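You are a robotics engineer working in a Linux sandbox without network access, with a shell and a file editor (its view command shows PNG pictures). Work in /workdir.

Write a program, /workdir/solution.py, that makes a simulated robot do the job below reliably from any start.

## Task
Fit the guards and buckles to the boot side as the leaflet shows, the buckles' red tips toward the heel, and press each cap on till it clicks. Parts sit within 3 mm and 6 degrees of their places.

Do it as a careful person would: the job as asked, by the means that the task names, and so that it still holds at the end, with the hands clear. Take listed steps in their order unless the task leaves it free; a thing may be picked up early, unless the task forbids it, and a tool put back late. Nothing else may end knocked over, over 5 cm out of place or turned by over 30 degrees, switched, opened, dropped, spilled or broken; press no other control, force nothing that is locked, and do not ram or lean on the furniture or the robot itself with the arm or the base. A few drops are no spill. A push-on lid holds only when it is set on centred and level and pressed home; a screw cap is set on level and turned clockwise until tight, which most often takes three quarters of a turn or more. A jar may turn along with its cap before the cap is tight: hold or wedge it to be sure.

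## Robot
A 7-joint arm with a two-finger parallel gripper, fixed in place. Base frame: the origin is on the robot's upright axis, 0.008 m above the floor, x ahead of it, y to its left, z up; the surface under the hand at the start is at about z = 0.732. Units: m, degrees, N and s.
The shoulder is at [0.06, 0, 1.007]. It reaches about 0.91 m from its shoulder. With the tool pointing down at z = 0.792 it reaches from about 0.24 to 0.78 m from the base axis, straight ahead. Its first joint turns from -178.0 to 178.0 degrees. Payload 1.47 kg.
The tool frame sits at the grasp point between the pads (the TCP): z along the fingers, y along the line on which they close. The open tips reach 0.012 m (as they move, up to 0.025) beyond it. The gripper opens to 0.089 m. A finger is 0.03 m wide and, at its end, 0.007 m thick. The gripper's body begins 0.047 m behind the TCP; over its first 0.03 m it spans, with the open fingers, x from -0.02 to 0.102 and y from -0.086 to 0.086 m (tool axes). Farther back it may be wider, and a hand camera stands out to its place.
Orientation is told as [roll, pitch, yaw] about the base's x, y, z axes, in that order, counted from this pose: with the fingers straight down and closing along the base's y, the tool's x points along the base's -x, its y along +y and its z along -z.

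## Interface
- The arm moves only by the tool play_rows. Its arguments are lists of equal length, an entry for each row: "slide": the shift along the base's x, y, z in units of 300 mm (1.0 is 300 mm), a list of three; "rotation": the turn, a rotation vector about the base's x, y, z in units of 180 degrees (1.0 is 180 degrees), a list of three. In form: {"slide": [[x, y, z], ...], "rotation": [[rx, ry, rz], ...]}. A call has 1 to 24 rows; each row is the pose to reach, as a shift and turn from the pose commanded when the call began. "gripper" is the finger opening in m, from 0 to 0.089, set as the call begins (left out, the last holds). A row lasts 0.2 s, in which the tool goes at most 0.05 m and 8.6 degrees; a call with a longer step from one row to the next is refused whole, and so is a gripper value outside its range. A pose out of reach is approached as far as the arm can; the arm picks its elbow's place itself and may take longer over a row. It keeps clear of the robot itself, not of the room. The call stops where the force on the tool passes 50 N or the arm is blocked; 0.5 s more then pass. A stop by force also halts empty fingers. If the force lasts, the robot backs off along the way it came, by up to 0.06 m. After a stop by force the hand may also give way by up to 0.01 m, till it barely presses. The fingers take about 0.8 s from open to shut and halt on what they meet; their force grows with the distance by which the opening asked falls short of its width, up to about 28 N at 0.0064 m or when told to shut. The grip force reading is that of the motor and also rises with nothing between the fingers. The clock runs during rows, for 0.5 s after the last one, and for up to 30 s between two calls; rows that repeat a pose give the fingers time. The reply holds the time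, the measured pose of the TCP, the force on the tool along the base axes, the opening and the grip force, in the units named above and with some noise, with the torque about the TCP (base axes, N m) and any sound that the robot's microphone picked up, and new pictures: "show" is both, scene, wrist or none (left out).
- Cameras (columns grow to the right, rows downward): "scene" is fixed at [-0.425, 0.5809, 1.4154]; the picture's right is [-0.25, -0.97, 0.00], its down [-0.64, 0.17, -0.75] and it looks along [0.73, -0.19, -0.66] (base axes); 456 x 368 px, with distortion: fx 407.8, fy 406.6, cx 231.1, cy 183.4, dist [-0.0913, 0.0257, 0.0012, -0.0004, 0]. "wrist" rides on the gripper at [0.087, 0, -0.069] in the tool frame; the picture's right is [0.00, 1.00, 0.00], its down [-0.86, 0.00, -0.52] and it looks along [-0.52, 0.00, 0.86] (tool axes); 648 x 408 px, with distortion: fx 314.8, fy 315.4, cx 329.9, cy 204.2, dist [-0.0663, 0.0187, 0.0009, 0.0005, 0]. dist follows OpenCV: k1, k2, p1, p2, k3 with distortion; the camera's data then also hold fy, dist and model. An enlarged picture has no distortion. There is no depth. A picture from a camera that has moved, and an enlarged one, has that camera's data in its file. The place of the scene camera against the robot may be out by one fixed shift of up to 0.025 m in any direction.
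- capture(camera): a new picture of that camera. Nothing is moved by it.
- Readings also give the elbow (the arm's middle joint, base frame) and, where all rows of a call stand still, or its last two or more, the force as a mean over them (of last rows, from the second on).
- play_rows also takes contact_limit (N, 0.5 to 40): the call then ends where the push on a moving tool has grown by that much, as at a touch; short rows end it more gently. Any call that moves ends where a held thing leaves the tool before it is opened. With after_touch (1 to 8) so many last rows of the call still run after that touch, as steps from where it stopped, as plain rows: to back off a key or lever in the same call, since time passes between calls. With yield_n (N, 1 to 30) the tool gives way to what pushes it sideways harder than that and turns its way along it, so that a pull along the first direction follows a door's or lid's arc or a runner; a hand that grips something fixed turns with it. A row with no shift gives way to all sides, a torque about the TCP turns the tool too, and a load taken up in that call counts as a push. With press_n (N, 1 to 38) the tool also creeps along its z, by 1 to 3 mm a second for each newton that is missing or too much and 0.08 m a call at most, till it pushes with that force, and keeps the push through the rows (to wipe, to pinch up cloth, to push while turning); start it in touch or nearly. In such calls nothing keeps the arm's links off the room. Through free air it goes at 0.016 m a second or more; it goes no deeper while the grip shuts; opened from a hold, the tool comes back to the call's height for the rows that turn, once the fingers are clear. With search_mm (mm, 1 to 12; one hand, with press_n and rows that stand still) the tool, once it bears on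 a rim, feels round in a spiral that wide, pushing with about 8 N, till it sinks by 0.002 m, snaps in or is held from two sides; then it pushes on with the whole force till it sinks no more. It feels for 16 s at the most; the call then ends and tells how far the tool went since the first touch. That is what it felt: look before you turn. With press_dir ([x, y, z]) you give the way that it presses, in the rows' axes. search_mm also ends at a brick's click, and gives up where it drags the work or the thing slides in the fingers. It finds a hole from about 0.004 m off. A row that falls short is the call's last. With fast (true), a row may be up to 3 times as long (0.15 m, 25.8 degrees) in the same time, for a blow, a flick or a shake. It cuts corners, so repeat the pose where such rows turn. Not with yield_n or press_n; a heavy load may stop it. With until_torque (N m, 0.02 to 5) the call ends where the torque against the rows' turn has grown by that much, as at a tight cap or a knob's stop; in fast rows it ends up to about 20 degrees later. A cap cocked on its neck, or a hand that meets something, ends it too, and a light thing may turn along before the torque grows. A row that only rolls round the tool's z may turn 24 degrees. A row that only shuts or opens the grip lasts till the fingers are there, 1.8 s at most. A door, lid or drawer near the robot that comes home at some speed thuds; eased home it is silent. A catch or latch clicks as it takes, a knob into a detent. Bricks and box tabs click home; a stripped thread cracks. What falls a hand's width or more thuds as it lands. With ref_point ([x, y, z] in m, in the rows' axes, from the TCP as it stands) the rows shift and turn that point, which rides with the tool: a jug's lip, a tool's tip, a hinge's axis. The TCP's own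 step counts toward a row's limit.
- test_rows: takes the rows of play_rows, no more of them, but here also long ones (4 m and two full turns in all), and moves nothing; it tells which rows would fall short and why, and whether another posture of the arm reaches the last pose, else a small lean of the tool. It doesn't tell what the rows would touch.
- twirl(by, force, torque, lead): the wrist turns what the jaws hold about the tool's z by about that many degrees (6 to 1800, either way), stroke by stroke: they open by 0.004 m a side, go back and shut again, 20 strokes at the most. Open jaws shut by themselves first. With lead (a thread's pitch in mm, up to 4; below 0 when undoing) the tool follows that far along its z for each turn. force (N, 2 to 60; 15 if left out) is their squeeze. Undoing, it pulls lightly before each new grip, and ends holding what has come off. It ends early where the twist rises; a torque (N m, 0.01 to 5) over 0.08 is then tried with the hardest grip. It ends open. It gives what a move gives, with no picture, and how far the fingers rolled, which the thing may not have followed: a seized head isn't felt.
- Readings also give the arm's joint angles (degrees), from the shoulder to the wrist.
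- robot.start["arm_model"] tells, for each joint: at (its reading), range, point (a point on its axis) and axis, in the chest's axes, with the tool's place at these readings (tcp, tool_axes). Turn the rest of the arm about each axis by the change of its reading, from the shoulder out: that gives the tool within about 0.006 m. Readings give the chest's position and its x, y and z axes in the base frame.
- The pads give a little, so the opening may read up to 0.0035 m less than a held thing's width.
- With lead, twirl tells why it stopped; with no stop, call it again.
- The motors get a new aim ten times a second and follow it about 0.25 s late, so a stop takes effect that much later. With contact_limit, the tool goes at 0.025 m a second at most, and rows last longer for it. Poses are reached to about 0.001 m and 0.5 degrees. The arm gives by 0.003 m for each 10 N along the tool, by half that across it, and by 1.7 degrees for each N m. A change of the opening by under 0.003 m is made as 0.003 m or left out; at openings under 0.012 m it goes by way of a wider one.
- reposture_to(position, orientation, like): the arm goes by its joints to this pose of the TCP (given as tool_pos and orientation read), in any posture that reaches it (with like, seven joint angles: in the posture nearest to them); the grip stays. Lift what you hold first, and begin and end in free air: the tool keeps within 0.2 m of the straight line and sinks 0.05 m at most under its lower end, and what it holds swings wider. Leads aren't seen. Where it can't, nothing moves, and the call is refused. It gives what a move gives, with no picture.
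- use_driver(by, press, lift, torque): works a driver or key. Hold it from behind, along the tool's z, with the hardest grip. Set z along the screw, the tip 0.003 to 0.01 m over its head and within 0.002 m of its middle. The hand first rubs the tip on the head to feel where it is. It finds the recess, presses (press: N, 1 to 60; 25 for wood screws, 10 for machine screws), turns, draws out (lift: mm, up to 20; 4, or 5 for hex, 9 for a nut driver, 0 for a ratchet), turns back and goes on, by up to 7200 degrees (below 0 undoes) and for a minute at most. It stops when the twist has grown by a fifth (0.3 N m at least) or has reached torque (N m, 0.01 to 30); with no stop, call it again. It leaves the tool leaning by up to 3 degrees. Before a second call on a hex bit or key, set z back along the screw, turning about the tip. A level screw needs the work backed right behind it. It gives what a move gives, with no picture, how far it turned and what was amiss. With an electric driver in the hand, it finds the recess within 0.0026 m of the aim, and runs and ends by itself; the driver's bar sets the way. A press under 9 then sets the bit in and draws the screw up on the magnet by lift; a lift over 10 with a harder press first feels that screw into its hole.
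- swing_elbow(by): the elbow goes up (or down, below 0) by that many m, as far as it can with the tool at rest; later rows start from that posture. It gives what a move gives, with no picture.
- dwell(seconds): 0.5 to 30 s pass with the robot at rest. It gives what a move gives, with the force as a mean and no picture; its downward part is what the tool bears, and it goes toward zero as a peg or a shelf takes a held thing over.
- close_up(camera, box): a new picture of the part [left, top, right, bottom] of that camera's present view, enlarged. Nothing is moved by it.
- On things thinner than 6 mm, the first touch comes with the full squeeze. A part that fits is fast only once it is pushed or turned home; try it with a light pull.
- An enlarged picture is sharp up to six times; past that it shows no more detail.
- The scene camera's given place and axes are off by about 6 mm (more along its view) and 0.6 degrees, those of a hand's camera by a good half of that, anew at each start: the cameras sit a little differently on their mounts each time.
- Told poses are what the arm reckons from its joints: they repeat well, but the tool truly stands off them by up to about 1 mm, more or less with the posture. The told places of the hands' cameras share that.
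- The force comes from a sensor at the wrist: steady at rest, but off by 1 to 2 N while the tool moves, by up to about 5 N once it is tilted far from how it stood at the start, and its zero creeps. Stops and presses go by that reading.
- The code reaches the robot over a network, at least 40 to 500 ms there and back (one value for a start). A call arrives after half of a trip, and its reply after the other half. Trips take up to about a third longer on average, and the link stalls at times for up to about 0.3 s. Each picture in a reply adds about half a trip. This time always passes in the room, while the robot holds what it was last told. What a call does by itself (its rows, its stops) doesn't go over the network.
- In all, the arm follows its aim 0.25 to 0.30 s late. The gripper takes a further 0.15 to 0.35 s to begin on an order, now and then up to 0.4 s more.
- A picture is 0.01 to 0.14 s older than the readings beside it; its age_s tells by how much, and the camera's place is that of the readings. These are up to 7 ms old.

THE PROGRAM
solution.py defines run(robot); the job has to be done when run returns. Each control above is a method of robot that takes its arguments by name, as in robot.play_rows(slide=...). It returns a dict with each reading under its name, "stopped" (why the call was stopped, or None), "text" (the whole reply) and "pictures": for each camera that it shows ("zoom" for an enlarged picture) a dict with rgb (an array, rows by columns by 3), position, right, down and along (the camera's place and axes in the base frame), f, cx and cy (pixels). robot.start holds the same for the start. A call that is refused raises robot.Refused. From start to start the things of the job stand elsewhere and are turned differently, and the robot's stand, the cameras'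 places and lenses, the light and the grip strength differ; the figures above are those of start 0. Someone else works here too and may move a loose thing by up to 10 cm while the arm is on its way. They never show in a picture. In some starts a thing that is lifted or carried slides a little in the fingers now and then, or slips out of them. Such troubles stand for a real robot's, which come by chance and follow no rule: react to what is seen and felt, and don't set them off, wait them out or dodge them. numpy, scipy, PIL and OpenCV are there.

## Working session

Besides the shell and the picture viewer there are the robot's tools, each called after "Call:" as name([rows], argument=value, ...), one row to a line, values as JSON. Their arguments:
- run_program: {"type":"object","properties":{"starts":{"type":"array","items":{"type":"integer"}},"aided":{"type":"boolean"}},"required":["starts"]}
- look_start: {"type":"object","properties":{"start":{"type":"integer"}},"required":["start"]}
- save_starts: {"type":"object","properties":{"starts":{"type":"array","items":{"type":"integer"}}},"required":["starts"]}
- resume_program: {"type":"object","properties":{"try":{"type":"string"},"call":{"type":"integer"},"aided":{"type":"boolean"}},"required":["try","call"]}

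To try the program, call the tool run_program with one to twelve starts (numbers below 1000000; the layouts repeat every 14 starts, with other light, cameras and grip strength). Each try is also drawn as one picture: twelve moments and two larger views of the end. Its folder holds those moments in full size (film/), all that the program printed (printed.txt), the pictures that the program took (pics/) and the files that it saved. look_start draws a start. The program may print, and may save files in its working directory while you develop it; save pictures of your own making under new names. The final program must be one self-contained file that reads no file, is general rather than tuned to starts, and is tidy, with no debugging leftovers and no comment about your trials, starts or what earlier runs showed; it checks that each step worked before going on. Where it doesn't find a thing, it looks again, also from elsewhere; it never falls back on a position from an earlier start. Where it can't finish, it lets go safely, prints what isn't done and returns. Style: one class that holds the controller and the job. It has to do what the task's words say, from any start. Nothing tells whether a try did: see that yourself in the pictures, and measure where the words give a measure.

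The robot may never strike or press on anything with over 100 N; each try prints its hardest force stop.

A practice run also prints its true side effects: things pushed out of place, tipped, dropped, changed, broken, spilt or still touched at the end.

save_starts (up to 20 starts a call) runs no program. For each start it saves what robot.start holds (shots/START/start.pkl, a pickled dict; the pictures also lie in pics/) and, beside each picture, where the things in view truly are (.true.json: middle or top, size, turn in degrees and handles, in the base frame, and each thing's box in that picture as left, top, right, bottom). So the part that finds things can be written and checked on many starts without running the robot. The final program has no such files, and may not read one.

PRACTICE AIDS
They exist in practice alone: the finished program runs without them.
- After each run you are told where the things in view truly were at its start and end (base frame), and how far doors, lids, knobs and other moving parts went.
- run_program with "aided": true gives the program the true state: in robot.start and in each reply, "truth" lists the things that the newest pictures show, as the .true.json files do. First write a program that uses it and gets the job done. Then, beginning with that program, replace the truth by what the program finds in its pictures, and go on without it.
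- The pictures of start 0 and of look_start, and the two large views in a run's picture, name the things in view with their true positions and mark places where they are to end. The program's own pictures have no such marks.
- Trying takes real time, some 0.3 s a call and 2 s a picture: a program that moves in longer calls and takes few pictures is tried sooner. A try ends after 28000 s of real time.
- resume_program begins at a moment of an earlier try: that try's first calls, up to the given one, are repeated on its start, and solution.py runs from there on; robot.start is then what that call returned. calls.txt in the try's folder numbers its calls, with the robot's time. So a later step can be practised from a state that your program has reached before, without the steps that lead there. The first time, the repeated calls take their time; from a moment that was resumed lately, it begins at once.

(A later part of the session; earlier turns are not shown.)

Call:
run_program(starts=[138,139,140,141,142,143,144,145,146,147,148,149])

```text
start 138: the program ran to its end; ended at 1957 s after 698 calls; force stops 0; side effects: none; picture: runs/035_start138/film.png
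truly, at the start (base frame, m): blue heel guard middle [0.141, 0.499, 0.749], turned -110.0 degrees; white toe slider middle [0.155, 0.69, 0.749], turned 106.0 degrees; lever buckle middle [0.022, 0.481, 0.749], turned 57.0 degrees; lever buckle middle [0.259, 0.582, 0.749], turned 6.0 degrees; lever buckle middle [0.061, 0.586, 0.749], turned 84.0 degrees; yellow ankle pad middle [0.727, 0.226, 0.746], turned -173.0 degrees; grey ankle disc middle [0.701, 0.341, 0.747], turned 146.0 degrees; brass rivet cap middle [0.49, 0.115, 0.751], turned -14.0 degrees; brass rivet cap middle [0.532, 0.105, 0.751], turned -14.0 degrees; brass rivet cap middle [0.573, 0.095, 0.751], turned -14.0 degrees; brass rivet cap middle [0.615, 0.085, 0.751], turned -14.0 degrees; brass rivet cap middle [0.5, 0.157, 0.751], turned -14.0 degrees; brass rivet cap middle [0.542, 0.147, 0.751], turned -14.0 degrees; brass rivet cap middle [0.584, 0.137, 0.751], turned -14.0 degrees; brass rivet cap middle [0.625, 0.126, 0.751], turned -14.0 degrees; brass rivet cap middle [0.51, 0.199, 0.751], turned -14.0 degrees
truly, at the end (base frame, m): blue heel guard middle [0.205, 0.351, 0.767], turned -42.0 degrees; white toe slider middle [0.327, 0.239, 0.767], turned 138.0 degrees; lever buckle middle [0.16, 0.499, 0.749], turned 46.0 degrees; lever buckle middle [0.379, 0.502, 0.767], turned -42.0 degrees; lever buckle middle [0.346, 0.467, 0.767], turned -42.0 degrees; yellow ankle pad middle [0.727, 0.226, 0.746], turned -173.0 degrees; grey ankle disc middle [0.701, 0.341, 0.747], turned 146.0 degrees; brass rivet cap middle [0.224, 0.333, 0.768], turned -135.0 degrees; brass rivet cap middle [0.532, 0.105, 0.751], turned -14.0 degrees; brass rivet cap middle [0.573, 0.095, 0.751], turned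 -14.0 degrees; brass rivet cap middle [0.615, 0.085, 0.751], turned -14.0 degrees; brass rivet cap middle [0.355, 0.214, 0.768], turned -134.0 degrees; brass rivet cap middle [0.542, 0.147, 0.751], turned -14.0 degrees; brass rivet cap middle [0.584, 0.137, 0.751], turned -14.0 degrees; brass rivet cap middle [0.625, 0.126, 0.751], turned -14.0 degrees; brass rivet cap middle [0.3, 0.264, 0.768], turned -159.0 degrees

start 139: the program ran to its end; ended at 700 s after 487 calls; force stops 0; side effects: none; picture: runs/035_start139/film.png
truly, at the start (base frame, m): blue heel guard middle [0.39, 0.582, 0.746], turned 167.0 degrees; white toe slider middle [0.617, 0.388, 0.746], turned 7.0 degrees; lever buckle middle [0.301, 0.416, 0.746], turned -16.0 degrees; lever buckle middle [0.489, 0.449, 0.746], turned 46.0 degrees; lever buckle middle [0.584, 0.557, 0.746], turned -16.0 degrees; yellow ankle pad middle [0.604, -0.149, 0.743], turned -153.0 degrees; grey ankle disc middle [0.782, -0.183, 0.744], turned -75.0 degrees; brass rivet cap middle [0.404, -0.142, 0.748], turned -111.0 degrees; brass rivet cap middle [0.389, -0.182, 0.748], turned -111.0 degrees; brass rivet cap middle [0.374, -0.222, 0.748], turned -111.0 degrees; brass rivet cap middle [0.358, -0.263, 0.748], turned -111.0 degrees; brass rivet cap middle [0.445, -0.157, 0.748], turned -111.0 degrees; brass rivet cap middle [0.429, -0.198, 0.748], turned -111.0 degrees; brass rivet cap middle [0.414, -0.238, 0.748], turned -111.0 degrees; brass rivet cap middle [0.398, -0.278, 0.748], turned -111.0 degrees; brass rivet cap middle [0.485, -0.173, 0.748], turned -111.0 degrees
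truly, at the end (base frame, m): blue heel guard middle [0.334, 0.21, 0.764], turned 95.0 degrees; white toe slider middle [0.348, 0.044, 0.764], turned -85.0 degrees; lever buckle middle [0.564, 0.204, 0.764], turned -85.0 degrees; lever buckle middle [0.516, 0.198, 0.764], turned -85.0 degrees; lever buckle middle [0.469, 0.194, 0.764], turned -85.0 degrees; yellow ankle pad middle [0.4, 0.181, 0.761], turned -121.0 degrees; grey ankle disc middle [0.401, 0.182, 0.77], turned 60.0 degrees; brass rivet cap middle [0.344, 0.081, 0.766], turned 101.0 degrees; brass rivet cap middle [0.331, 0.237, 0.766], turned 84.0 degrees; brass rivet cap middle [0.513, 0.226, 0.766], turned 85.0 degrees; brass rivet cap middle [0.466, 0.222, 0.766], turned -55.0 degrees; brass rivet cap middle [0.351, 0.007, 0.766], turned 101.0 degrees; brass rivet cap middle [0.561, 0.231, 0.766], turned 114.0 degrees; brass rivet cap middle [0.519, 0.171, 0.766], turned 114.0 degrees; brass rivet cap middle [0.471, 0.166, 0.766], turned 129.0 degrees; brass rivet cap middle [0.336, 0.183, 0.766], turned -81.0 degrees

start 140: the program ran to its end; ended at 793 s after 488 calls; force stops 0; side effects: none; picture: runs/035_start140/film.png
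truly, at the start (base frame, m): blue heel guard middle [0.04, 0.52, 0.747], turned -53.0 degrees; white toe slider middle [0.246, 0.7, 0.747], turned 112.0 degrees; lever buckle middle [0.118, 0.567, 0.747], turned -120.0 degrees; lever buckle middle [0.042, 0.699, 0.747], turned -154.0 degrees; lever buckle middle [0.186, 0.644, 0.747], turned -31.0 degrees; yellow ankle pad middle [0.664, 0.393, 0.744], turned -121.0 degrees; grey ankle disc middle [0.547, 0.366, 0.745], turned -57.0 degrees; brass rivet cap middle [0.455, 0.215, 0.749], turned -58.0 degrees; brass rivet cap middle [0.478, 0.179, 0.749], turned -58.0 degrees; brass rivet cap middle [0.501, 0.142, 0.749], turned -58.0 degrees; brass rivet cap middle [0.524, 0.106, 0.749], turned -58.0 degrees; brass rivet cap middle [0.491, 0.238, 0.749], turned -58.0 degrees; brass rivet cap middle [0.514, 0.202, 0.749], turned -58.0 degrees; brass rivet cap middle [0.537, 0.165, 0.749], turned -58.0 degrees; brass rivet cap middle [0.56, 0.129, 0.749], turned -58.0 degrees; brass rivet cap middle [0.527, 0.261, 0.749], turned -58.0 degrees
truly, at the end (base frame, m): blue heel guard middle [0.167, 0.42, 0.765], turned -40.0 degrees; white toe slider middle [0.294, 0.311, 0.765], turned -40.0 degrees; lever buckle middle [0.338, 0.575, 0.765], turned -40.0 degrees; lever buckle middle [0.276, 0.502, 0.765], turned -41.0 degrees; lever buckle middle [0.307, 0.538, 0.765], turned -41.0 degrees; yellow ankle pad middle [0.236, 0.445, 0.762], turned -30.0 degrees; grey ankle disc middle [0.235, 0.446, 0.771], turned -27.0 degrees; brass rivet cap middle [0.266, 0.334, 0.766], turned -43.0 degrees; brass rivet cap middle [0.188, 0.402, 0.766], turned -177.0 degrees; brass rivet cap middle [0.286, 0.557, 0.766],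 turned 76.0 degrees; brass rivet cap middle [0.255, 0.52, 0.766], turned 48.0 degrees; brass rivet cap middle [0.322, 0.287, 0.766], turned 138.0 degrees; brass rivet cap middle [0.317, 0.593, 0.766], turned 167.0 degrees; brass rivet cap middle [0.328, 0.52, 0.766], turned 152.0 degrees; brass rivet cap middle [0.297, 0.484, 0.766], turned 167.0 degrees; brass rivet cap middle [0.147, 0.437, 0.766], turned 138.0 degrees

start 141: the program ran to its end; ended at 1125 s after 725 calls; force stops 0; side effects: none; picture: runs/035_start141/film.png
truly, at the start (base frame, m): blue heel guard middle [0.116, 0.475, 0.738], turned -88.0 degrees; white toe slider middle [0.244, 0.716, 0.738], turned 166.0 degrees; lever buckle middle [0.302, 0.624, 0.739], turned 122.0 degrees; lever buckle middle [0.414, 0.493, 0.739], turned -151.0 degrees; lever buckle middle [0.22, 0.568, 0.739], turned -154.0 degrees; yellow ankle pad middle [0.676, 0.169, 0.735], turned 94.0 degrees; grey ankle disc middle [0.812, 0.158, 0.736], turned -76.0 degrees; brass rivet cap middle [0.532, 0.06, 0.74], turned -55.0 degrees; brass rivet cap middle [0.556, 0.025, 0.74], turned -55.0 degrees; brass rivet cap middle [0.581, -0.01, 0.74], turned -55.0 degrees; brass rivet cap middle [0.606, -0.045, 0.74], turned -55.0 degrees; brass rivet cap middle [0.567, 0.085, 0.74], turned -55.0 degrees; brass rivet cap middle [0.592, 0.05, 0.74], turned -55.0 degrees; brass rivet cap middle [0.616, 0.014, 0.74], turned -55.0 degrees; brass rivet cap middle [0.641, -0.021, 0.74], turned -55.0 degrees; brass rivet cap middle [0.602, 0.11, 0.74], turned -55.0 degrees
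truly, at the end (base frame, m): blue heel guard middle [0.29, 0.281, 0.756], turned -53.0 degrees; white toe slider middle [0.391, 0.148, 0.756], turned 127.0 degrees; lever buckle middle [0.414, 0.339, 0.757], turned -53.0 degrees; lever buckle middle [0.49, 0.396, 0.757], turned -53.0 degrees; lever buckle middle [0.452, 0.368, 0.757], turned -53.0 degrees; yellow ankle pad middle [0.363, 0.291, 0.753], turned 123.0 degrees; grey ankle disc middle [0.363, 0.292, 0.762], turned -11.0 degrees; brass rivet cap middle [0.369, 0.177, 0.758], turned 35.0 degrees; brass rivet cap middle [0.307, 0.259, 0.758], turned -166.0 degrees; brass rivet cap middle [0.435, 0.39, 0.758], turned 63.0 degrees; brass rivet cap middle [0.397, 0.361, 0.758], turned 35.0 degrees; brass rivet cap middle [0.414, 0.118, 0.758], turned -153.0 degrees; brass rivet cap middle [0.473, 0.419, 0.758], turned 170.0 degrees; brass rivet cap middle [0.469, 0.345, 0.758], turned 156.0 degrees; brass rivet cap middle [0.431, 0.316, 0.758], turned 169.0 degrees; brass rivet cap middle [0.274, 0.302, 0.758], turned 172.0 degrees

start 142: the program ran to its end; ended at 1026 s after 582 calls; force stops 0; side effects: none; picture: runs/035_start142/film.png
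truly, at the start (base frame, m): blue heel guard middle [0.124, 0.492, 0.754], turned 142.0 degrees; white toe slider middle [-0.073, 0.657, 0.754], turned -160.0 degrees; lever buckle middle [0.165, 0.546, 0.755], turned 129.0 degrees; lever buckle middle [0.053, 0.609, 0.755], turned -24.0 degrees; lever buckle middle [0.118, 0.68, 0.755], turned 1.0 degrees; yellow ankle pad middle [0.63, 0.373, 0.751], turned -68.0 degrees; grey ankle disc middle [0.657, 0.104, 0.752], turned 13.0 degrees; brass rivet cap middle [0.416, 0.093, 0.756], turned -69.0 degrees; brass rivet cap middle [0.432, 0.053, 0.756], turned -69.0 degrees; brass rivet cap middle [0.447, 0.013, 0.756], turned -69.0 degrees; brass rivet cap middle [0.463, -0.027, 0.756], turned -69.0 degrees; brass rivet cap middle [0.456, 0.109, 0.756], turned -69.0 degrees; brass rivet cap middle [0.472, 0.069, 0.756], turned -69.0 degrees; brass rivet cap middle [0.487, 0.029, 0.756], turned -69.0 degrees; brass rivet cap middle [0.503, -0.011, 0.756], turned -69.0 degrees; brass rivet cap middle [0.496, 0.125, 0.756], turned -69.0 degrees
truly, at the end (base frame, m): blue heel guard middle [0.181, 0.368, 0.772], turned 129.0 degrees; white toe slider middle [0.287, 0.239, 0.772], turned 130.0 degrees; lever buckle middle [0.376, 0.492, 0.773], turned -50.0 degrees; lever buckle middle [0.338, 0.462, 0.773], turned -50.0 degrees; lever buckle middle [0.302, 0.431, 0.773], turned -50.0 degrees; yellow ankle pad middle [0.252, 0.381, 0.769], turned -39.0 degrees; grey ankle disc middle [0.252, 0.382, 0.778], turned 74.0 degrees; brass rivet cap middle [0.263, 0.267, 0.774], turned 30.0 degrees; brass rivet cap middle [0.198, 0.347, 0.774], turned -174.0 degrees; brass rivet cap middle [0.32, 0.483, 0.774], turned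 83.0 degrees; brass rivet cap middle [0.283, 0.452, 0.774], turned -10.0 degrees; brass rivet cap middle [0.311, 0.21, 0.774], turned 126.0 degrees; brass rivet cap middle [0.393, 0.47, 0.774], turned 122.0 degrees; brass rivet cap middle [0.356, 0.44, 0.774], turned 142.0 degrees; brass rivet cap middle [0.319, 0.409, 0.774], turned 172.0 degrees; brass rivet cap middle [0.163, 0.388, 0.774], turned 156.0 degrees

start 143: the program ran to its end; ended at 869 s after 491 calls; force stops 0; side effects: none; picture: runs/035_start143/film.png
truly, at the start (base frame, m): blue heel guard middle [0.473, 0.35, 0.738], turned 176.0 degrees; white toe slider middle [0.563, 0.525, 0.738], turned -48.0 degrees; lever buckle middle [0.343, 0.215, 0.739], turned 94.0 degrees; lever buckle middle [0.318, 0.412, 0.739], turned 130.0 degrees; lever buckle middle [0.438, 0.49, 0.739], turned -66.0 degrees; yellow ankle pad middle [0.725, -0.193, 0.735], turned 17.0 degrees; grey ankle disc middle [0.851, -0.26, 0.736], turned 3.0 degrees; brass rivet cap middle [0.553, -0.197, 0.741], turned -84.0 degrees; brass rivet cap middle [0.557, -0.239, 0.741], turned -84.0 degrees; brass rivet cap middle [0.561, -0.282, 0.741], turned -84.0 degrees; brass rivet cap middle [0.565, -0.325, 0.741], turned -84.0 degrees; brass rivet cap middle [0.596, -0.192, 0.741], turned -84.0 degrees; brass rivet cap middle [0.6, -0.235, 0.741], turned -84.0 degrees; brass rivet cap middle [0.604, -0.278, 0.741], turned -84.0 degrees; brass rivet cap middle [0.608, -0.321, 0.741], turned -84.0 degrees; brass rivet cap middle [0.638, -0.188, 0.741], turned -84.0 degrees
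truly, at the end (base frame, m): blue heel guard middle [0.424, 0.143, 0.756], turned 104.0 degrees; white toe slider middle [0.464, -0.018, 0.756], turned -76.0 degrees; lever buckle middle [0.652, 0.173, 0.757], turned -75.0 degrees; lever buckle middle [0.606, 0.16, 0.757], turned -76.0 degrees; lever buckle middle [0.56, 0.148, 0.757], turned -75.0 degrees; yellow ankle pad middle [0.494, 0.126, 0.753], turned 48.0 degrees; grey ankle disc middle [0.493, 0.125, 0.762], turned 108.0 degrees; brass rivet cap middle [0.455, 0.017, 0.758], turned 45.0 degrees; brass rivet cap middle [0.43, 0.117, 0.758], turned 154.0 degrees; brass rivet cap middle [0.599, 0.188, 0.758], turned 65.0 degrees; brass rivet cap middle [0.552, 0.176, 0.758], turned -40.0 degrees; brass rivet cap middle [0.473, -0.054, 0.758], turned 113.0 degrees; brass rivet cap middle [0.645, 0.2, 0.758], turned 141.0 degrees; brass rivet cap middle [0.613, 0.134, 0.758], turned 125.0 degrees; brass rivet cap middle [0.566, 0.122, 0.758], turned 139.0 degrees; brass rivet cap middle [0.416, 0.17, 0.758], turned 138.0 degrees

start 144: the program ran to its end; ended at 1050 s after 621 calls; force stops 0; side effects: none; picture: runs/035_start144/film.png
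truly, at the start (base frame, m): blue heel guard middle [0.065, 0.556, 0.747], turned 83.0 degrees; white toe slider middle [0.406, 0.694, 0.747], turned 106.0 degrees; lever buckle middle [0.168, 0.499, 0.748], turned 53.0 degrees; lever buckle middle [0.109, 0.634, 0.748], turned 124.0 degrees; lever buckle middle [0.088, 0.435, 0.748], turned -84.0 degrees; yellow ankle pad middle [0.619, 0.188, 0.744], turned -163.0 degrees; grey ankle disc middle [0.77, 0.134, 0.745], turned -64.0 degrees; brass rivet cap middle [0.47, 0.083, 0.749], turned -62.0 degrees; brass rivet cap middle [0.49, 0.045, 0.749], turned -62.0 degrees; brass rivet cap middle [0.51, 0.007, 0.749], turned -62.0 degrees; brass rivet cap middle [0.531, -0.031, 0.749], turned -62.0 degrees; brass rivet cap middle [0.508, 0.103, 0.749], turned -62.0 degrees; brass rivet cap middle [0.528, 0.065, 0.749], turned -62.0 degrees; brass rivet cap middle [0.548, 0.027, 0.749], turned -62.0 degrees; brass rivet cap middle [0.569, -0.011, 0.749], turned -62.0 degrees; brass rivet cap middle [0.545, 0.123, 0.749], turned -62.0 degrees
truly, at the end (base frame, m): blue heel guard middle [0.204, 0.359, 0.765], turned 128.0 degrees; white toe slider middle [0.305, 0.227, 0.765], turned -52.0 degrees; lever buckle middle [0.403, 0.477, 0.766], turned -52.0 degrees; lever buckle middle [0.326, 0.417, 0.766], turned -52.0 degrees; lever buckle middle [0.365, 0.447, 0.766], turned -52.0 degrees; yellow ankle pad middle [0.276, 0.371, 0.762], turned -163.0 degrees; grey ankle disc middle [0.276, 0.371, 0.771], turned 41.0 degrees; brass rivet cap middle [0.282, 0.256, 0.767], turned -45.0 degrees; brass rivet cap middle [0.22, 0.338, 0.767], turned 178.0 degrees; brass rivet cap middle [0.347, 0.469, 0.767], turned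 118.0 degrees; brass rivet cap middle [0.309, 0.44, 0.767], turned -16.0 degrees; brass rivet cap middle [0.328, 0.197, 0.767], turned 135.0 degrees; brass rivet cap middle [0.385, 0.499, 0.767], turned 162.0 degrees; brass rivet cap middle [0.382, 0.425, 0.767], turned 150.0 degrees; brass rivet cap middle [0.344, 0.395, 0.767], turned 63.0 degrees; brass rivet cap middle [0.187, 0.381, 0.767], turned 177.0 degrees

start 145: the program ran to its end; ended at 994 s after 578 calls; force stops 0; side effects: none; picture: runs/035_start145/film.png
truly, at the start (base frame, m): blue heel guard middle [0.553, 0.26, 0.756], turned -115.0 degrees; white toe slider middle [0.65, 0.386, 0.756], turned 87.0 degrees; lever buckle middle [0.599, 0.175, 0.756], turned 86.0 degrees; lever buckle middle [0.498, 0.187, 0.756], turned -33.0 degrees; lever buckle middle [0.359, 0.214, 0.756], turned -104.0 degrees; yellow ankle pad middle [0.637, -0.304, 0.753], turned 61.0 degrees; grey ankle disc middle [0.5, -0.369, 0.754], turned -21.0 degrees; brass rivet cap middle [0.335, -0.275, 0.758], turned -123.0 degrees; brass rivet cap middle [0.312, -0.311, 0.758], turned -123.0 degrees; brass rivet cap middle [0.289, -0.347, 0.758], turned -123.0 degrees; brass rivet cap middle [0.265, -0.383, 0.758], turned -123.0 degrees; brass rivet cap middle [0.371, -0.298, 0.758], turned -123.0 degrees; brass rivet cap middle [0.348, -0.334, 0.758], turned -123.0 degrees; brass rivet cap middle [0.325, -0.37, 0.758], turned -123.0 degrees; brass rivet cap middle [0.302, -0.407, 0.758], turned -123.0 degrees; brass rivet cap middle [0.408, -0.321, 0.758], turned -123.0 degrees
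truly, at the end (base frame, m): blue heel guard middle [0.382, 0.084, 0.774], turned -103.0 degrees; white toe slider middle [0.342, -0.078, 0.774], turned 76.0 degrees; lever buckle middle [0.504, 0.025, 0.774], turned -103.0 degrees; lever buckle middle [0.598, 0.003, 0.774], turned -104.0 degrees; lever buckle middle [0.551, 0.015, 0.774], turned -103.0 degrees; yellow ankle pad middle [0.436, 0.035, 0.771], turned 89.0 degrees; grey ankle disc middle [0.436, 0.036, 0.78], turned 24.0 degrees; brass rivet cap middle [0.351, -0.042, 0.776], turned -87.0 degrees; brass rivet cap middle [0.375, 0.058, 0.776], turned 115.0 degrees; brass rivet cap middle [0.558, 0.042, 0.776], turned 73.0 degrees; brass rivet cap middle [0.511, 0.053, 0.776], turned -62.0 degrees; brass rivet cap middle [0.334, -0.114, 0.776], turned 90.0 degrees; brass rivet cap middle [0.604, 0.031, 0.776], turned -78.0 degrees; brass rivet cap middle [0.545, -0.013, 0.776], turned 102.0 degrees; brass rivet cap middle [0.498, -0.002, 0.776], turned 118.0 degrees; brass rivet cap middle [0.388, 0.111, 0.776], turned 116.0 degrees

start 146: the program ran to its end; ended at 681 s after 500 calls; force stops 0; side effects: none; picture: runs/035_start146/film.png
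truly, at the start (base frame, m): blue heel guard middle [0.097, 0.533, 0.747], turned -149.0 degrees; white toe slider middle [0.246, 0.716, 0.747], turned -47.0 degrees; lever buckle middle [0.215, 0.43, 0.747], turned 85.0 degrees; lever buckle middle [0.064, 0.608, 0.747], turned -14.0 degrees; lever buckle middle [0.279, 0.568, 0.747], turned 8.0 degrees; yellow ankle pad middle [0.758, -0.013, 0.744], turned -19.0 degrees; grey ankle disc middle [0.593, 0.197, 0.745], turned -86.0 degrees; brass rivet cap middle [0.414, 0.036, 0.749], turned -47.0 degrees; brass rivet cap middle [0.443, 0.005, 0.749], turned -47.0 degrees; brass rivet cap middle [0.473, -0.026, 0.749], turned -47.0 degrees; brass rivet cap middle [0.502, -0.057, 0.749], turned -47.0 degrees; brass rivet cap middle [0.504, 0.003, 0.749], turned -47.0 degrees; brass rivet cap middle [0.534, -0.028, 0.749], turned -47.0 degrees; red ankle cap middle [0.535, 0.033, 0.749], turned -47.0 degrees
truly, at the end (base frame, m): blue heel guard middle [0.258, 0.319, 0.765], turned 127.0 degrees; white toe slider middle [0.357, 0.184, 0.765], turned -53.0 degrees; lever buckle middle [0.459, 0.433, 0.765], turned -53.0 degrees; lever buckle middle [0.381, 0.375, 0.765], turned -53.0 degrees; lever buckle middle [0.42, 0.404, 0.765], turned -53.0 degrees; grey ankle disc middle [0.33, 0.328, 0.771], turned -56.0 degrees; brass rivet cap middle [0.242, 0.34, 0.767], turned 61.0 degrees; brass rivet cap middle [0.475, 0.41, 0.767], turned -167.0 degrees; brass rivet cap middle [0.437, 0.381, 0.767], turned -167.0 degrees; brass rivet cap middle [0.399, 0.352, 0.767], turned -167.0 degrees; brass rivet cap middle [0.442, 0.455, 0.767], turned 179.0 degrees; brass rivet cap middle [0.403, 0.426, 0.767], turned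 178.0 degrees; brass rivet cap middle [0.365, 0.397, 0.767], turned -159.0 degrees; brass rivet cap middle [0.335, 0.214, 0.767], turned 149.0 degrees; brass rivet cap middle [0.274, 0.297, 0.767], turned -47.0 degrees; red ankle cap middle [0.33, 0.329, 0.781], turned 47.0 degrees

start 147: the program ran to its end; ended at 759 s after 504 calls; force stops 0; side effects: none; picture: runs/035_start147/film.png
truly, at the start (base frame, m): blue heel guard middle [0.123, 0.552, 0.741], turned 168.0 degrees; white toe slider middle [0.18, 0.442, 0.741], turned 117.0 degrees; lever buckle middle [0.289, 0.612, 0.741], turned -98.0 degrees; lever buckle middle [0.205, 0.688, 0.741], turned -59.0 degrees; lever buckle middle [0.318, 0.497, 0.741], turned -83.0 degrees; yellow ankle pad middle [0.689, 0.284, 0.738], turned -35.0 degrees; grey ankle disc middle [0.874, 0.239, 0.739], turned -79.0 degrees; brass rivet cap middle [0.55, 0.105, 0.743], turned -63.0 degrees; brass rivet cap middle [0.569, 0.067, 0.743], turned -63.0 degrees; brass rivet cap middle [0.588, 0.029, 0.743], turned -63.0 degrees; brass rivet cap middle [0.607, -0.01, 0.743], turned -63.0 degrees; brass rivet cap middle [0.588, 0.125, 0.743], turned -63.0 degrees; brass rivet cap middle [0.607, 0.086, 0.743], turned -63.0 degrees; brass rivet cap middle [0.627, 0.048, 0.743], turned -63.0 degrees; brass rivet cap middle [0.646, 0.009, 0.743], turned -63.0 degrees; brass rivet cap middle [0.627, 0.144, 0.743], turned -63.0 degrees
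truly, at the end (base frame, m): blue heel guard middle [0.328, 0.331, 0.759], turned 134.0 degrees; white toe slider middle [0.443, 0.21, 0.759], turned 134.0 degrees; lever buckle middle [0.479, 0.435, 0.759], turned -47.0 degrees; lever buckle middle [0.445, 0.402, 0.759], turned -46.0 degrees; lever buckle middle [0.514, 0.469, 0.759], turned -46.0 degrees; yellow ankle pad middle [0.398, 0.35, 0.756], turned -19.0 degrees; grey ankle disc middle [0.399, 0.35, 0.765], turned 11.0 degrees; brass rivet cap middle [0.417, 0.236, 0.76], turned 38.0 degrees; brass rivet cap middle [0.347, 0.312, 0.76], turned -176.0 degrees; brass rivet cap middle [0.46, 0.455, 0.76], turned 132.0 degrees; brass rivet cap middle [0.425, 0.422, 0.76], turned -4.0 degrees; brass rivet cap middle [0.468, 0.183, 0.76], turned 131.0 degrees; brass rivet cap middle [0.494, 0.489, 0.76], turned -35.0 degrees; brass rivet cap middle [0.498, 0.415, 0.76], turned 147.0 degrees; brass rivet cap middle [0.464, 0.382, 0.76], turned 160.0 degrees; brass rivet cap middle [0.309, 0.351, 0.76], turned 176.0 degrees

start 148: the program ran to its end; ended at 658 s after 481 calls; force stops 0; side effects: none; picture: runs/035_start148/film.png
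truly, at the start (base frame, m): blue heel guard middle [0.049, 0.749, 0.749], turned 135.0 degrees; white toe slider middle [0.061, 0.511, 0.749], turned -89.0 degrees; lever buckle middle [0.154, 0.596, 0.749], turned 168.0 degrees; lever buckle middle [0.216, 0.755, 0.749], turned -102.0 degrees; lever buckle middle [-0.002, 0.576, 0.749], turned 26.0 degrees; yellow ankle pad middle [0.591, 0.304, 0.746], turned -60.0 degrees; grey ankle disc middle [0.677, 0.231, 0.747], turned 158.0 degrees; brass rivet cap middle [0.425, 0.159, 0.751], turned -33.0 degrees; brass rivet cap middle [0.461, 0.136, 0.751], turned -33.0 degrees; brass rivet cap middle [0.497, 0.112, 0.751], turned -33.0 degrees; brass rivet cap middle [0.533, 0.089, 0.751], turned -33.0 degrees; brass rivet cap middle [0.449, 0.195, 0.751], turned -33.0 degrees; brass rivet cap middle [0.485, 0.172, 0.751], turned -33.0 degrees; brass rivet cap middle [0.521, 0.148, 0.751], turned -33.0 degrees; brass rivet cap middle [0.557, 0.125, 0.751], turned -33.0 degrees; brass rivet cap middle [0.472, 0.231, 0.751], turned -33.0 degrees
truly, at the end (base frame, m): blue heel guard middle [0.185, 0.421, 0.767], turned 135.0 degrees; white toe slider middle [0.301, 0.301, 0.767], turned -45.0 degrees; lever buckle middle [0.368, 0.561, 0.767], turned -45.0 degrees; lever buckle middle [0.3, 0.494, 0.767], turned -46.0 degrees; lever buckle middle [0.335, 0.527, 0.767], turned -46.0 degrees; yellow ankle pad middle [0.254, 0.441, 0.764], turned -32.0 degrees; grey ankle disc middle [0.254, 0.441, 0.773], turned -158.0 degrees; brass rivet cap middle [0.165, 0.44, 0.768], turned 71.0 degrees; brass rivet cap middle [0.388, 0.541, 0.768], turned -167.0 degrees; brass rivet cap middle [0.353, 0.507, 0.768],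 turned -168.0 degrees; brass rivet cap middle [0.319, 0.474, 0.768], turned -169.0 degrees; brass rivet cap middle [0.327, 0.275, 0.768], turned -140.0 degrees; brass rivet cap middle [0.348, 0.581, 0.768], turned 13.0 degrees; brass rivet cap middle [0.314, 0.547, 0.768], turned -168.0 degrees; brass rivet cap middle [0.28, 0.514, 0.768], turned 42.0 degrees; brass rivet cap middle [0.275, 0.328, 0.768], turned 147.0 degrees

start 149: the program ran to its end; ended at 994 s after 537 calls; force stops 0; side effects: none; picture: runs/035_start149/film.png
truly, at the start (base frame, m): blue heel guard middle [0.113, 0.529, 0.739], turned -159.0 degrees; white toe slider middle [0.244, 0.609, 0.739], turned -172.0 degrees; lever buckle middle [0.416, 0.655, 0.739], turned 16.0 degrees; lever buckle middle [0.237, 0.486, 0.739], turned -53.0 degrees; lever buckle middle [0.17, 0.424, 0.739], turned 139.0 degrees; yellow ankle pad middle [0.616, 0.151, 0.736], turned -121.0 degrees; grey ankle disc middle [0.711, 0.035, 0.737], turned 128.0 degrees; brass rivet cap middle [0.467, 0.001, 0.741], turned -54.0 degrees; brass rivet cap middle [0.492, -0.034, 0.741], turned -54.0 degrees; brass rivet cap middle [0.517, -0.068, 0.741], turned -54.0 degrees; brass rivet cap middle [0.542, -0.103, 0.741], turned -54.0 degrees; brass rivet cap middle [0.502, 0.026, 0.741], turned -54.0 degrees; brass rivet cap middle [0.527, -0.008, 0.741], turned -54.0 degrees; brass rivet cap middle [0.552, -0.043, 0.741], turned -54.0 degrees; brass rivet cap middle [0.577, -0.078, 0.741], turned -54.0 degrees; brass rivet cap middle [0.536, 0.052, 0.741], turned -54.0 degrees
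truly, at the end (base frame, m): blue heel guard middle [0.272, 0.299, 0.757], turned 128.0 degrees; white toe slider middle [0.375, 0.167, 0.757], turned 128.0 degrees; lever buckle middle [0.394, 0.359, 0.757], turned -52.0 degrees; lever buckle middle [0.47, 0.418, 0.757], turned -52.0 degrees; lever buckle middle [0.431, 0.388, 0.757], turned -51.0 degrees; yellow ankle pad middle [0.344, 0.311, 0.754], turned -90.0 degrees; grey ankle disc middle [0.344, 0.311, 0.763], turned 173.0 degrees; brass rivet cap middle [0.255, 0.32, 0.759], turned 65.0 degrees; brass rivet cap middle [0.487, 0.396, 0.759], turned -161.0 degrees; brass rivet cap middle [0.449, 0.366, 0.759], turned -173.0 degrees; brass rivet cap middle [0.412, 0.336, 0.759], turned -121.0 degrees; brass rivet cap middle [0.398, 0.138, 0.759], turned 126.0 degrees; brass rivet cap middle [0.452, 0.44, 0.759], turned 171.0 degrees; brass rivet cap middle [0.415, 0.41, 0.759], turned 171.0 degrees; brass rivet cap middle [0.377, 0.38, 0.759], turned -10.0 degrees; brass rivet cap middle [0.352, 0.196, 0.759], turned 141.0 degrees
```

```bash
cd /workdir && cat sum.sh; ./sum.sh 035 2>&1 | head -150
```

```text
#!/bin/bash
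for d in $(ls -d runs/$1_start* | sort -t t -k3 -n); do echo "#### $d $(tail -1 $d/log.txt)"; grep -h "STOP\|looking again\|clicked False\|stopping\|not done\|no click\|^survey.*\['" $d/log.txt | sed 's/; the commanded pose is now the measured one//; s/stopped in row/row/' | cut -c1-150; done
#### runs/035_start138 DONE xxxxxxxx----------
the white toe slider isn't where it was; looking again
   STOP 486.0 row 10: the held thing left the tool 11.2 None [-99.64  40.    62.46]
the buckle slipped out of the fingers; looking again
survey 672.5 10 ['buckle']
no buckle was found; looking again
survey 926.8 9 ['buckle']
no buckle was found; looking again
survey 1145.0 9 ['buckle']
no buckle was found; looking again
survey 1331.9 9 ['buckle']
no buckle was found; looking again
survey 1516.1 9 ['buckle']
no buckle was found; looking again
survey 1722.4 9 ['buckle']
no buckle was found; looking again
survey 1934.1 9 ['buckle']
stopping: no buckle was found
not done: the buckle at (-6, 69) mm from the ankle
not done: the brass cap at (-34, 165) mm from the ankle
not done: the brass cap at (22, 165) mm from the ankle
not done: the brass cap at (-34, 117) mm from the ankle
not done: the brass cap at (22, 117) mm from the ankle
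not done: the brass cap at (-34, 69) mm from the ankle
not done: the brass cap at (22, 69) mm from the ankle
not done: the yellow ankle pad at (0, 0) mm from the ankle
not done: the grey ankle disc at (0, 0) mm from the ankle
not done: the red cap at (0, 0) mm from the ankle
#### runs/035_start139 DONE xxxxxxxxxxxxxxxxxx
#### runs/035_start140 DONE xxxxxxxxxxxxxxxxxx
the grey ankle disc isn't where it was; looking again
#### runs/035_start141 DONE xxxxxxxxxxxxxxxxxx
the fingers didn't get down to the buckle; looking again
   STOP 367.3 row 1: the held thing left the tool 11.2 None [139.54  99.1   62.38]
the buckle slipped out of the fingers; looking again
   STOP 399.7 row 6: the held thing left the tool 11.2 None [ 88.55 124.84  61.19]
the buckle slipped out of the fingers; looking again
   STOP 456.6 row 11: the held thing left the tool 11.6 None [-78.39 100.93  62.11]
the buckle slipped out of the fingers; looking again
   STOP 572.7 row 16: the held thing left the tool 11.2 None [-102.63   95.55   62.61]
the buckle slipped out of the fingers; looking again
the brass cap slipped out of the fingers; looking again
   STOP 1059.0 row 8: the held thing left the tool 46.699999999999996 None [285.22 209.01  62.88]
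the grey ankle disc slipped out of the fingers; looking again
#### runs/035_start142 DONE xxxxxxxxxxxxxxxxxx
#### runs/035_start143 DONE xxxxxxxxxxxxxxxxxx
#### runs/035_start144 DONE xxxxxxxxxxxxxxxxxx
the fingers missed the brass cap; looking again
   STOP 692.9 row 19: the held thing left the tool 4.1000000000000005 None [29.38 69.43 61.98]
the brass cap slipped out of the fingers; looking again
the grey ankle disc isn't where it was; looking again
#### runs/035_start145 DONE xxxxxxxxxxxxxxxxxx
the fingers missed the buckle; looking again
   STOP 855.8 row 3: the held thing left the tool 44.8 None [-0.2   0.29 38.71]
the yellow ankle pad wouldn't go onto its post; looking again
#### runs/035_start146 DONE xxxxxxxxxxxxxxxxxx
the fingers missed the buckle; looking again
#### runs/035_start147 DONE xxxxxxxxxxxxxxxxxx
the fingers missed the brass cap; looking again
#### runs/035_start148 DONE xxxxxxxxxxxxxxxxxx
#### runs/035_start149 DONE xxxxxxxxxxxxxxxxxx
   STOP 673.4 row 15: the held thing left the tool 3.9 None [105.33  39.69  61.99]
the brass cap slipped out of the fingers; looking again
```

```bash
cd /workdir && sed -n 296,368p p4_job.py
```

```text
            for spot in [spot for spot in spots if 0.25 < norm((spot - SHOULDER)[:2]) < 0.75][:6]:
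                found, _ = sweep([view], BOOT, turned(pose(spot), BOOT), (110, 110, 0), 6)[0]
                found, share = refine([view], BOOT, found, (10, 10, 20, 0.3, 0.3, 3), (12, 8, 4, 2))
                trace(self, "boot", view, BOOT, found, pose(spot), share, 0)  #DEV
                if share > 0.85 and len(visible_edges(view, BOOT, found)[0]) > 0.3 * len(BOOT.edges):
                    self.board = upright(found)
                    return
        raise RuntimeError("the boot side wasn't found")

    def calibrate(self):
        """Fit the board's pose and the error of the camera's mount to views from several sides."""
        def placed(change, view):
            return view.camera @ inv(view.told @ nudge(change[6:])) @ self.board @ nudge(change[:6])

        places = ((0, 70, 180, 30), (210, 60, 180, -5), (50, 170, -90, 0), (-90, 30, 0, -5), (120, 70, 0, 30))
        views = [self.look_from(*place, height=210) for place in places]
        change, share = fit(views, BOOT, placed, (10, 10, 15, 0.03, 0.03, 2, 4, 4, 6, 0.4, 0.4, 0.4),
                            (16, 12, 8, 5, 3, 2, 1.5))
        print("calibrate", change.round(2), share)  #DEV
        if share < 0.7:
            raise RuntimeError("the views of the boot side don't agree")
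        self.board, self.mount_error = self.board @ nudge(change[:6]), nudge(change[6:])
        self.seats = leaflet_steps(self.board)

    def board_from_here(self):
        """The board's pose as the camera sees it now, which takes out the arm's own error here."""
        view = self.look()
        view.blinds += solids_of(self.fitted())
        view.blinds += [(self.hand @ frame, box) for frame, box in solids_of([self.held])]
        found, share = refine([view], BOOT, self.board, (1.5, 1.5, 0.1, 0.02, 0.02, 0.3), (5, 3, 1.5, 1))
        trace(self, "board", view, BOOT, found, self.board, share, 0)  #DEV
        return found if share > 0.6 else self.board

    def find_leaflet(self):
        """Find the leaflet that stands behind the board, so as to keep clear of it."""
        for x in (100, -50, 250):
            view = self.look_from(x, 250, -90, 24, height=380)
            seeds = [self.board @ at(x, 280, TABLE + 2, yaw=yaw) for yaw in np.arange(-24, 25, 1.5)]
            found, score = sweep([view], LEAFLET, seeds, (150, 75, 0), 3, self.board)[0]
            trace(self, "leaflet", view, LEAFLET, found, seeds[16], 0, score)  #DEV
            if score > 0.5:
                self.leaflet = found
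                return

    def sightings(self, view, kind):
        """What may be things of a kind not yet known, in a whole picture: rough poses and scores."""
        cell, span = max(1.2, kind.size[0] / 25), 0.6 * kind.size[0] if kind.period else 6
        for cue in kind.cues:
            seeds = []
            for pixel in blobs(view, *cue, 0.4):
                seed = self.board
                for _ in range(2):
                    seed = self.floor(on_level(view, pixel, seed[2, 3] + 0.8 * kind.size[2] * MM))
                x, y, _ = (inv(self.board) @ seed)[:3, 3] / MM
                if abs(x - 50) < 600 and abs(y - 70) < 330 and in_sight(view, seed[:3, 3]):
                    seeds.append(seed)
            for seed in seeds[:7 if kind.period else 30]:
                if not self.is_known(raised(seed, 7)[:3, 3], kind):
                    found, score = sweep([view], kind, turned(seed, kind), (span, span, 0), cell, seed)[0]
                    trace(self, "sight", view, kind, found, seed, 0, score)  #DEV
                    if score > 0.24:
                        found, _ = refine([view], kind, found, (2, 2, 0.1, 0.1, 0.1, 3), (2 * cell, cell))
                    yield found, score

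    def note(self, kind, frame):
        if frame is not None and not self.is_known((frame @ kind.core)[:3, 3], kind):
            self.loose.append(SimpleNamespace(kind=kind, frame=frame))

    def survey(self):
        """Find the tray and all that is still to be fitted, from more places if need be.

        While something is missing, the likeliest doubtful spots get a closer look as well.
        """
```

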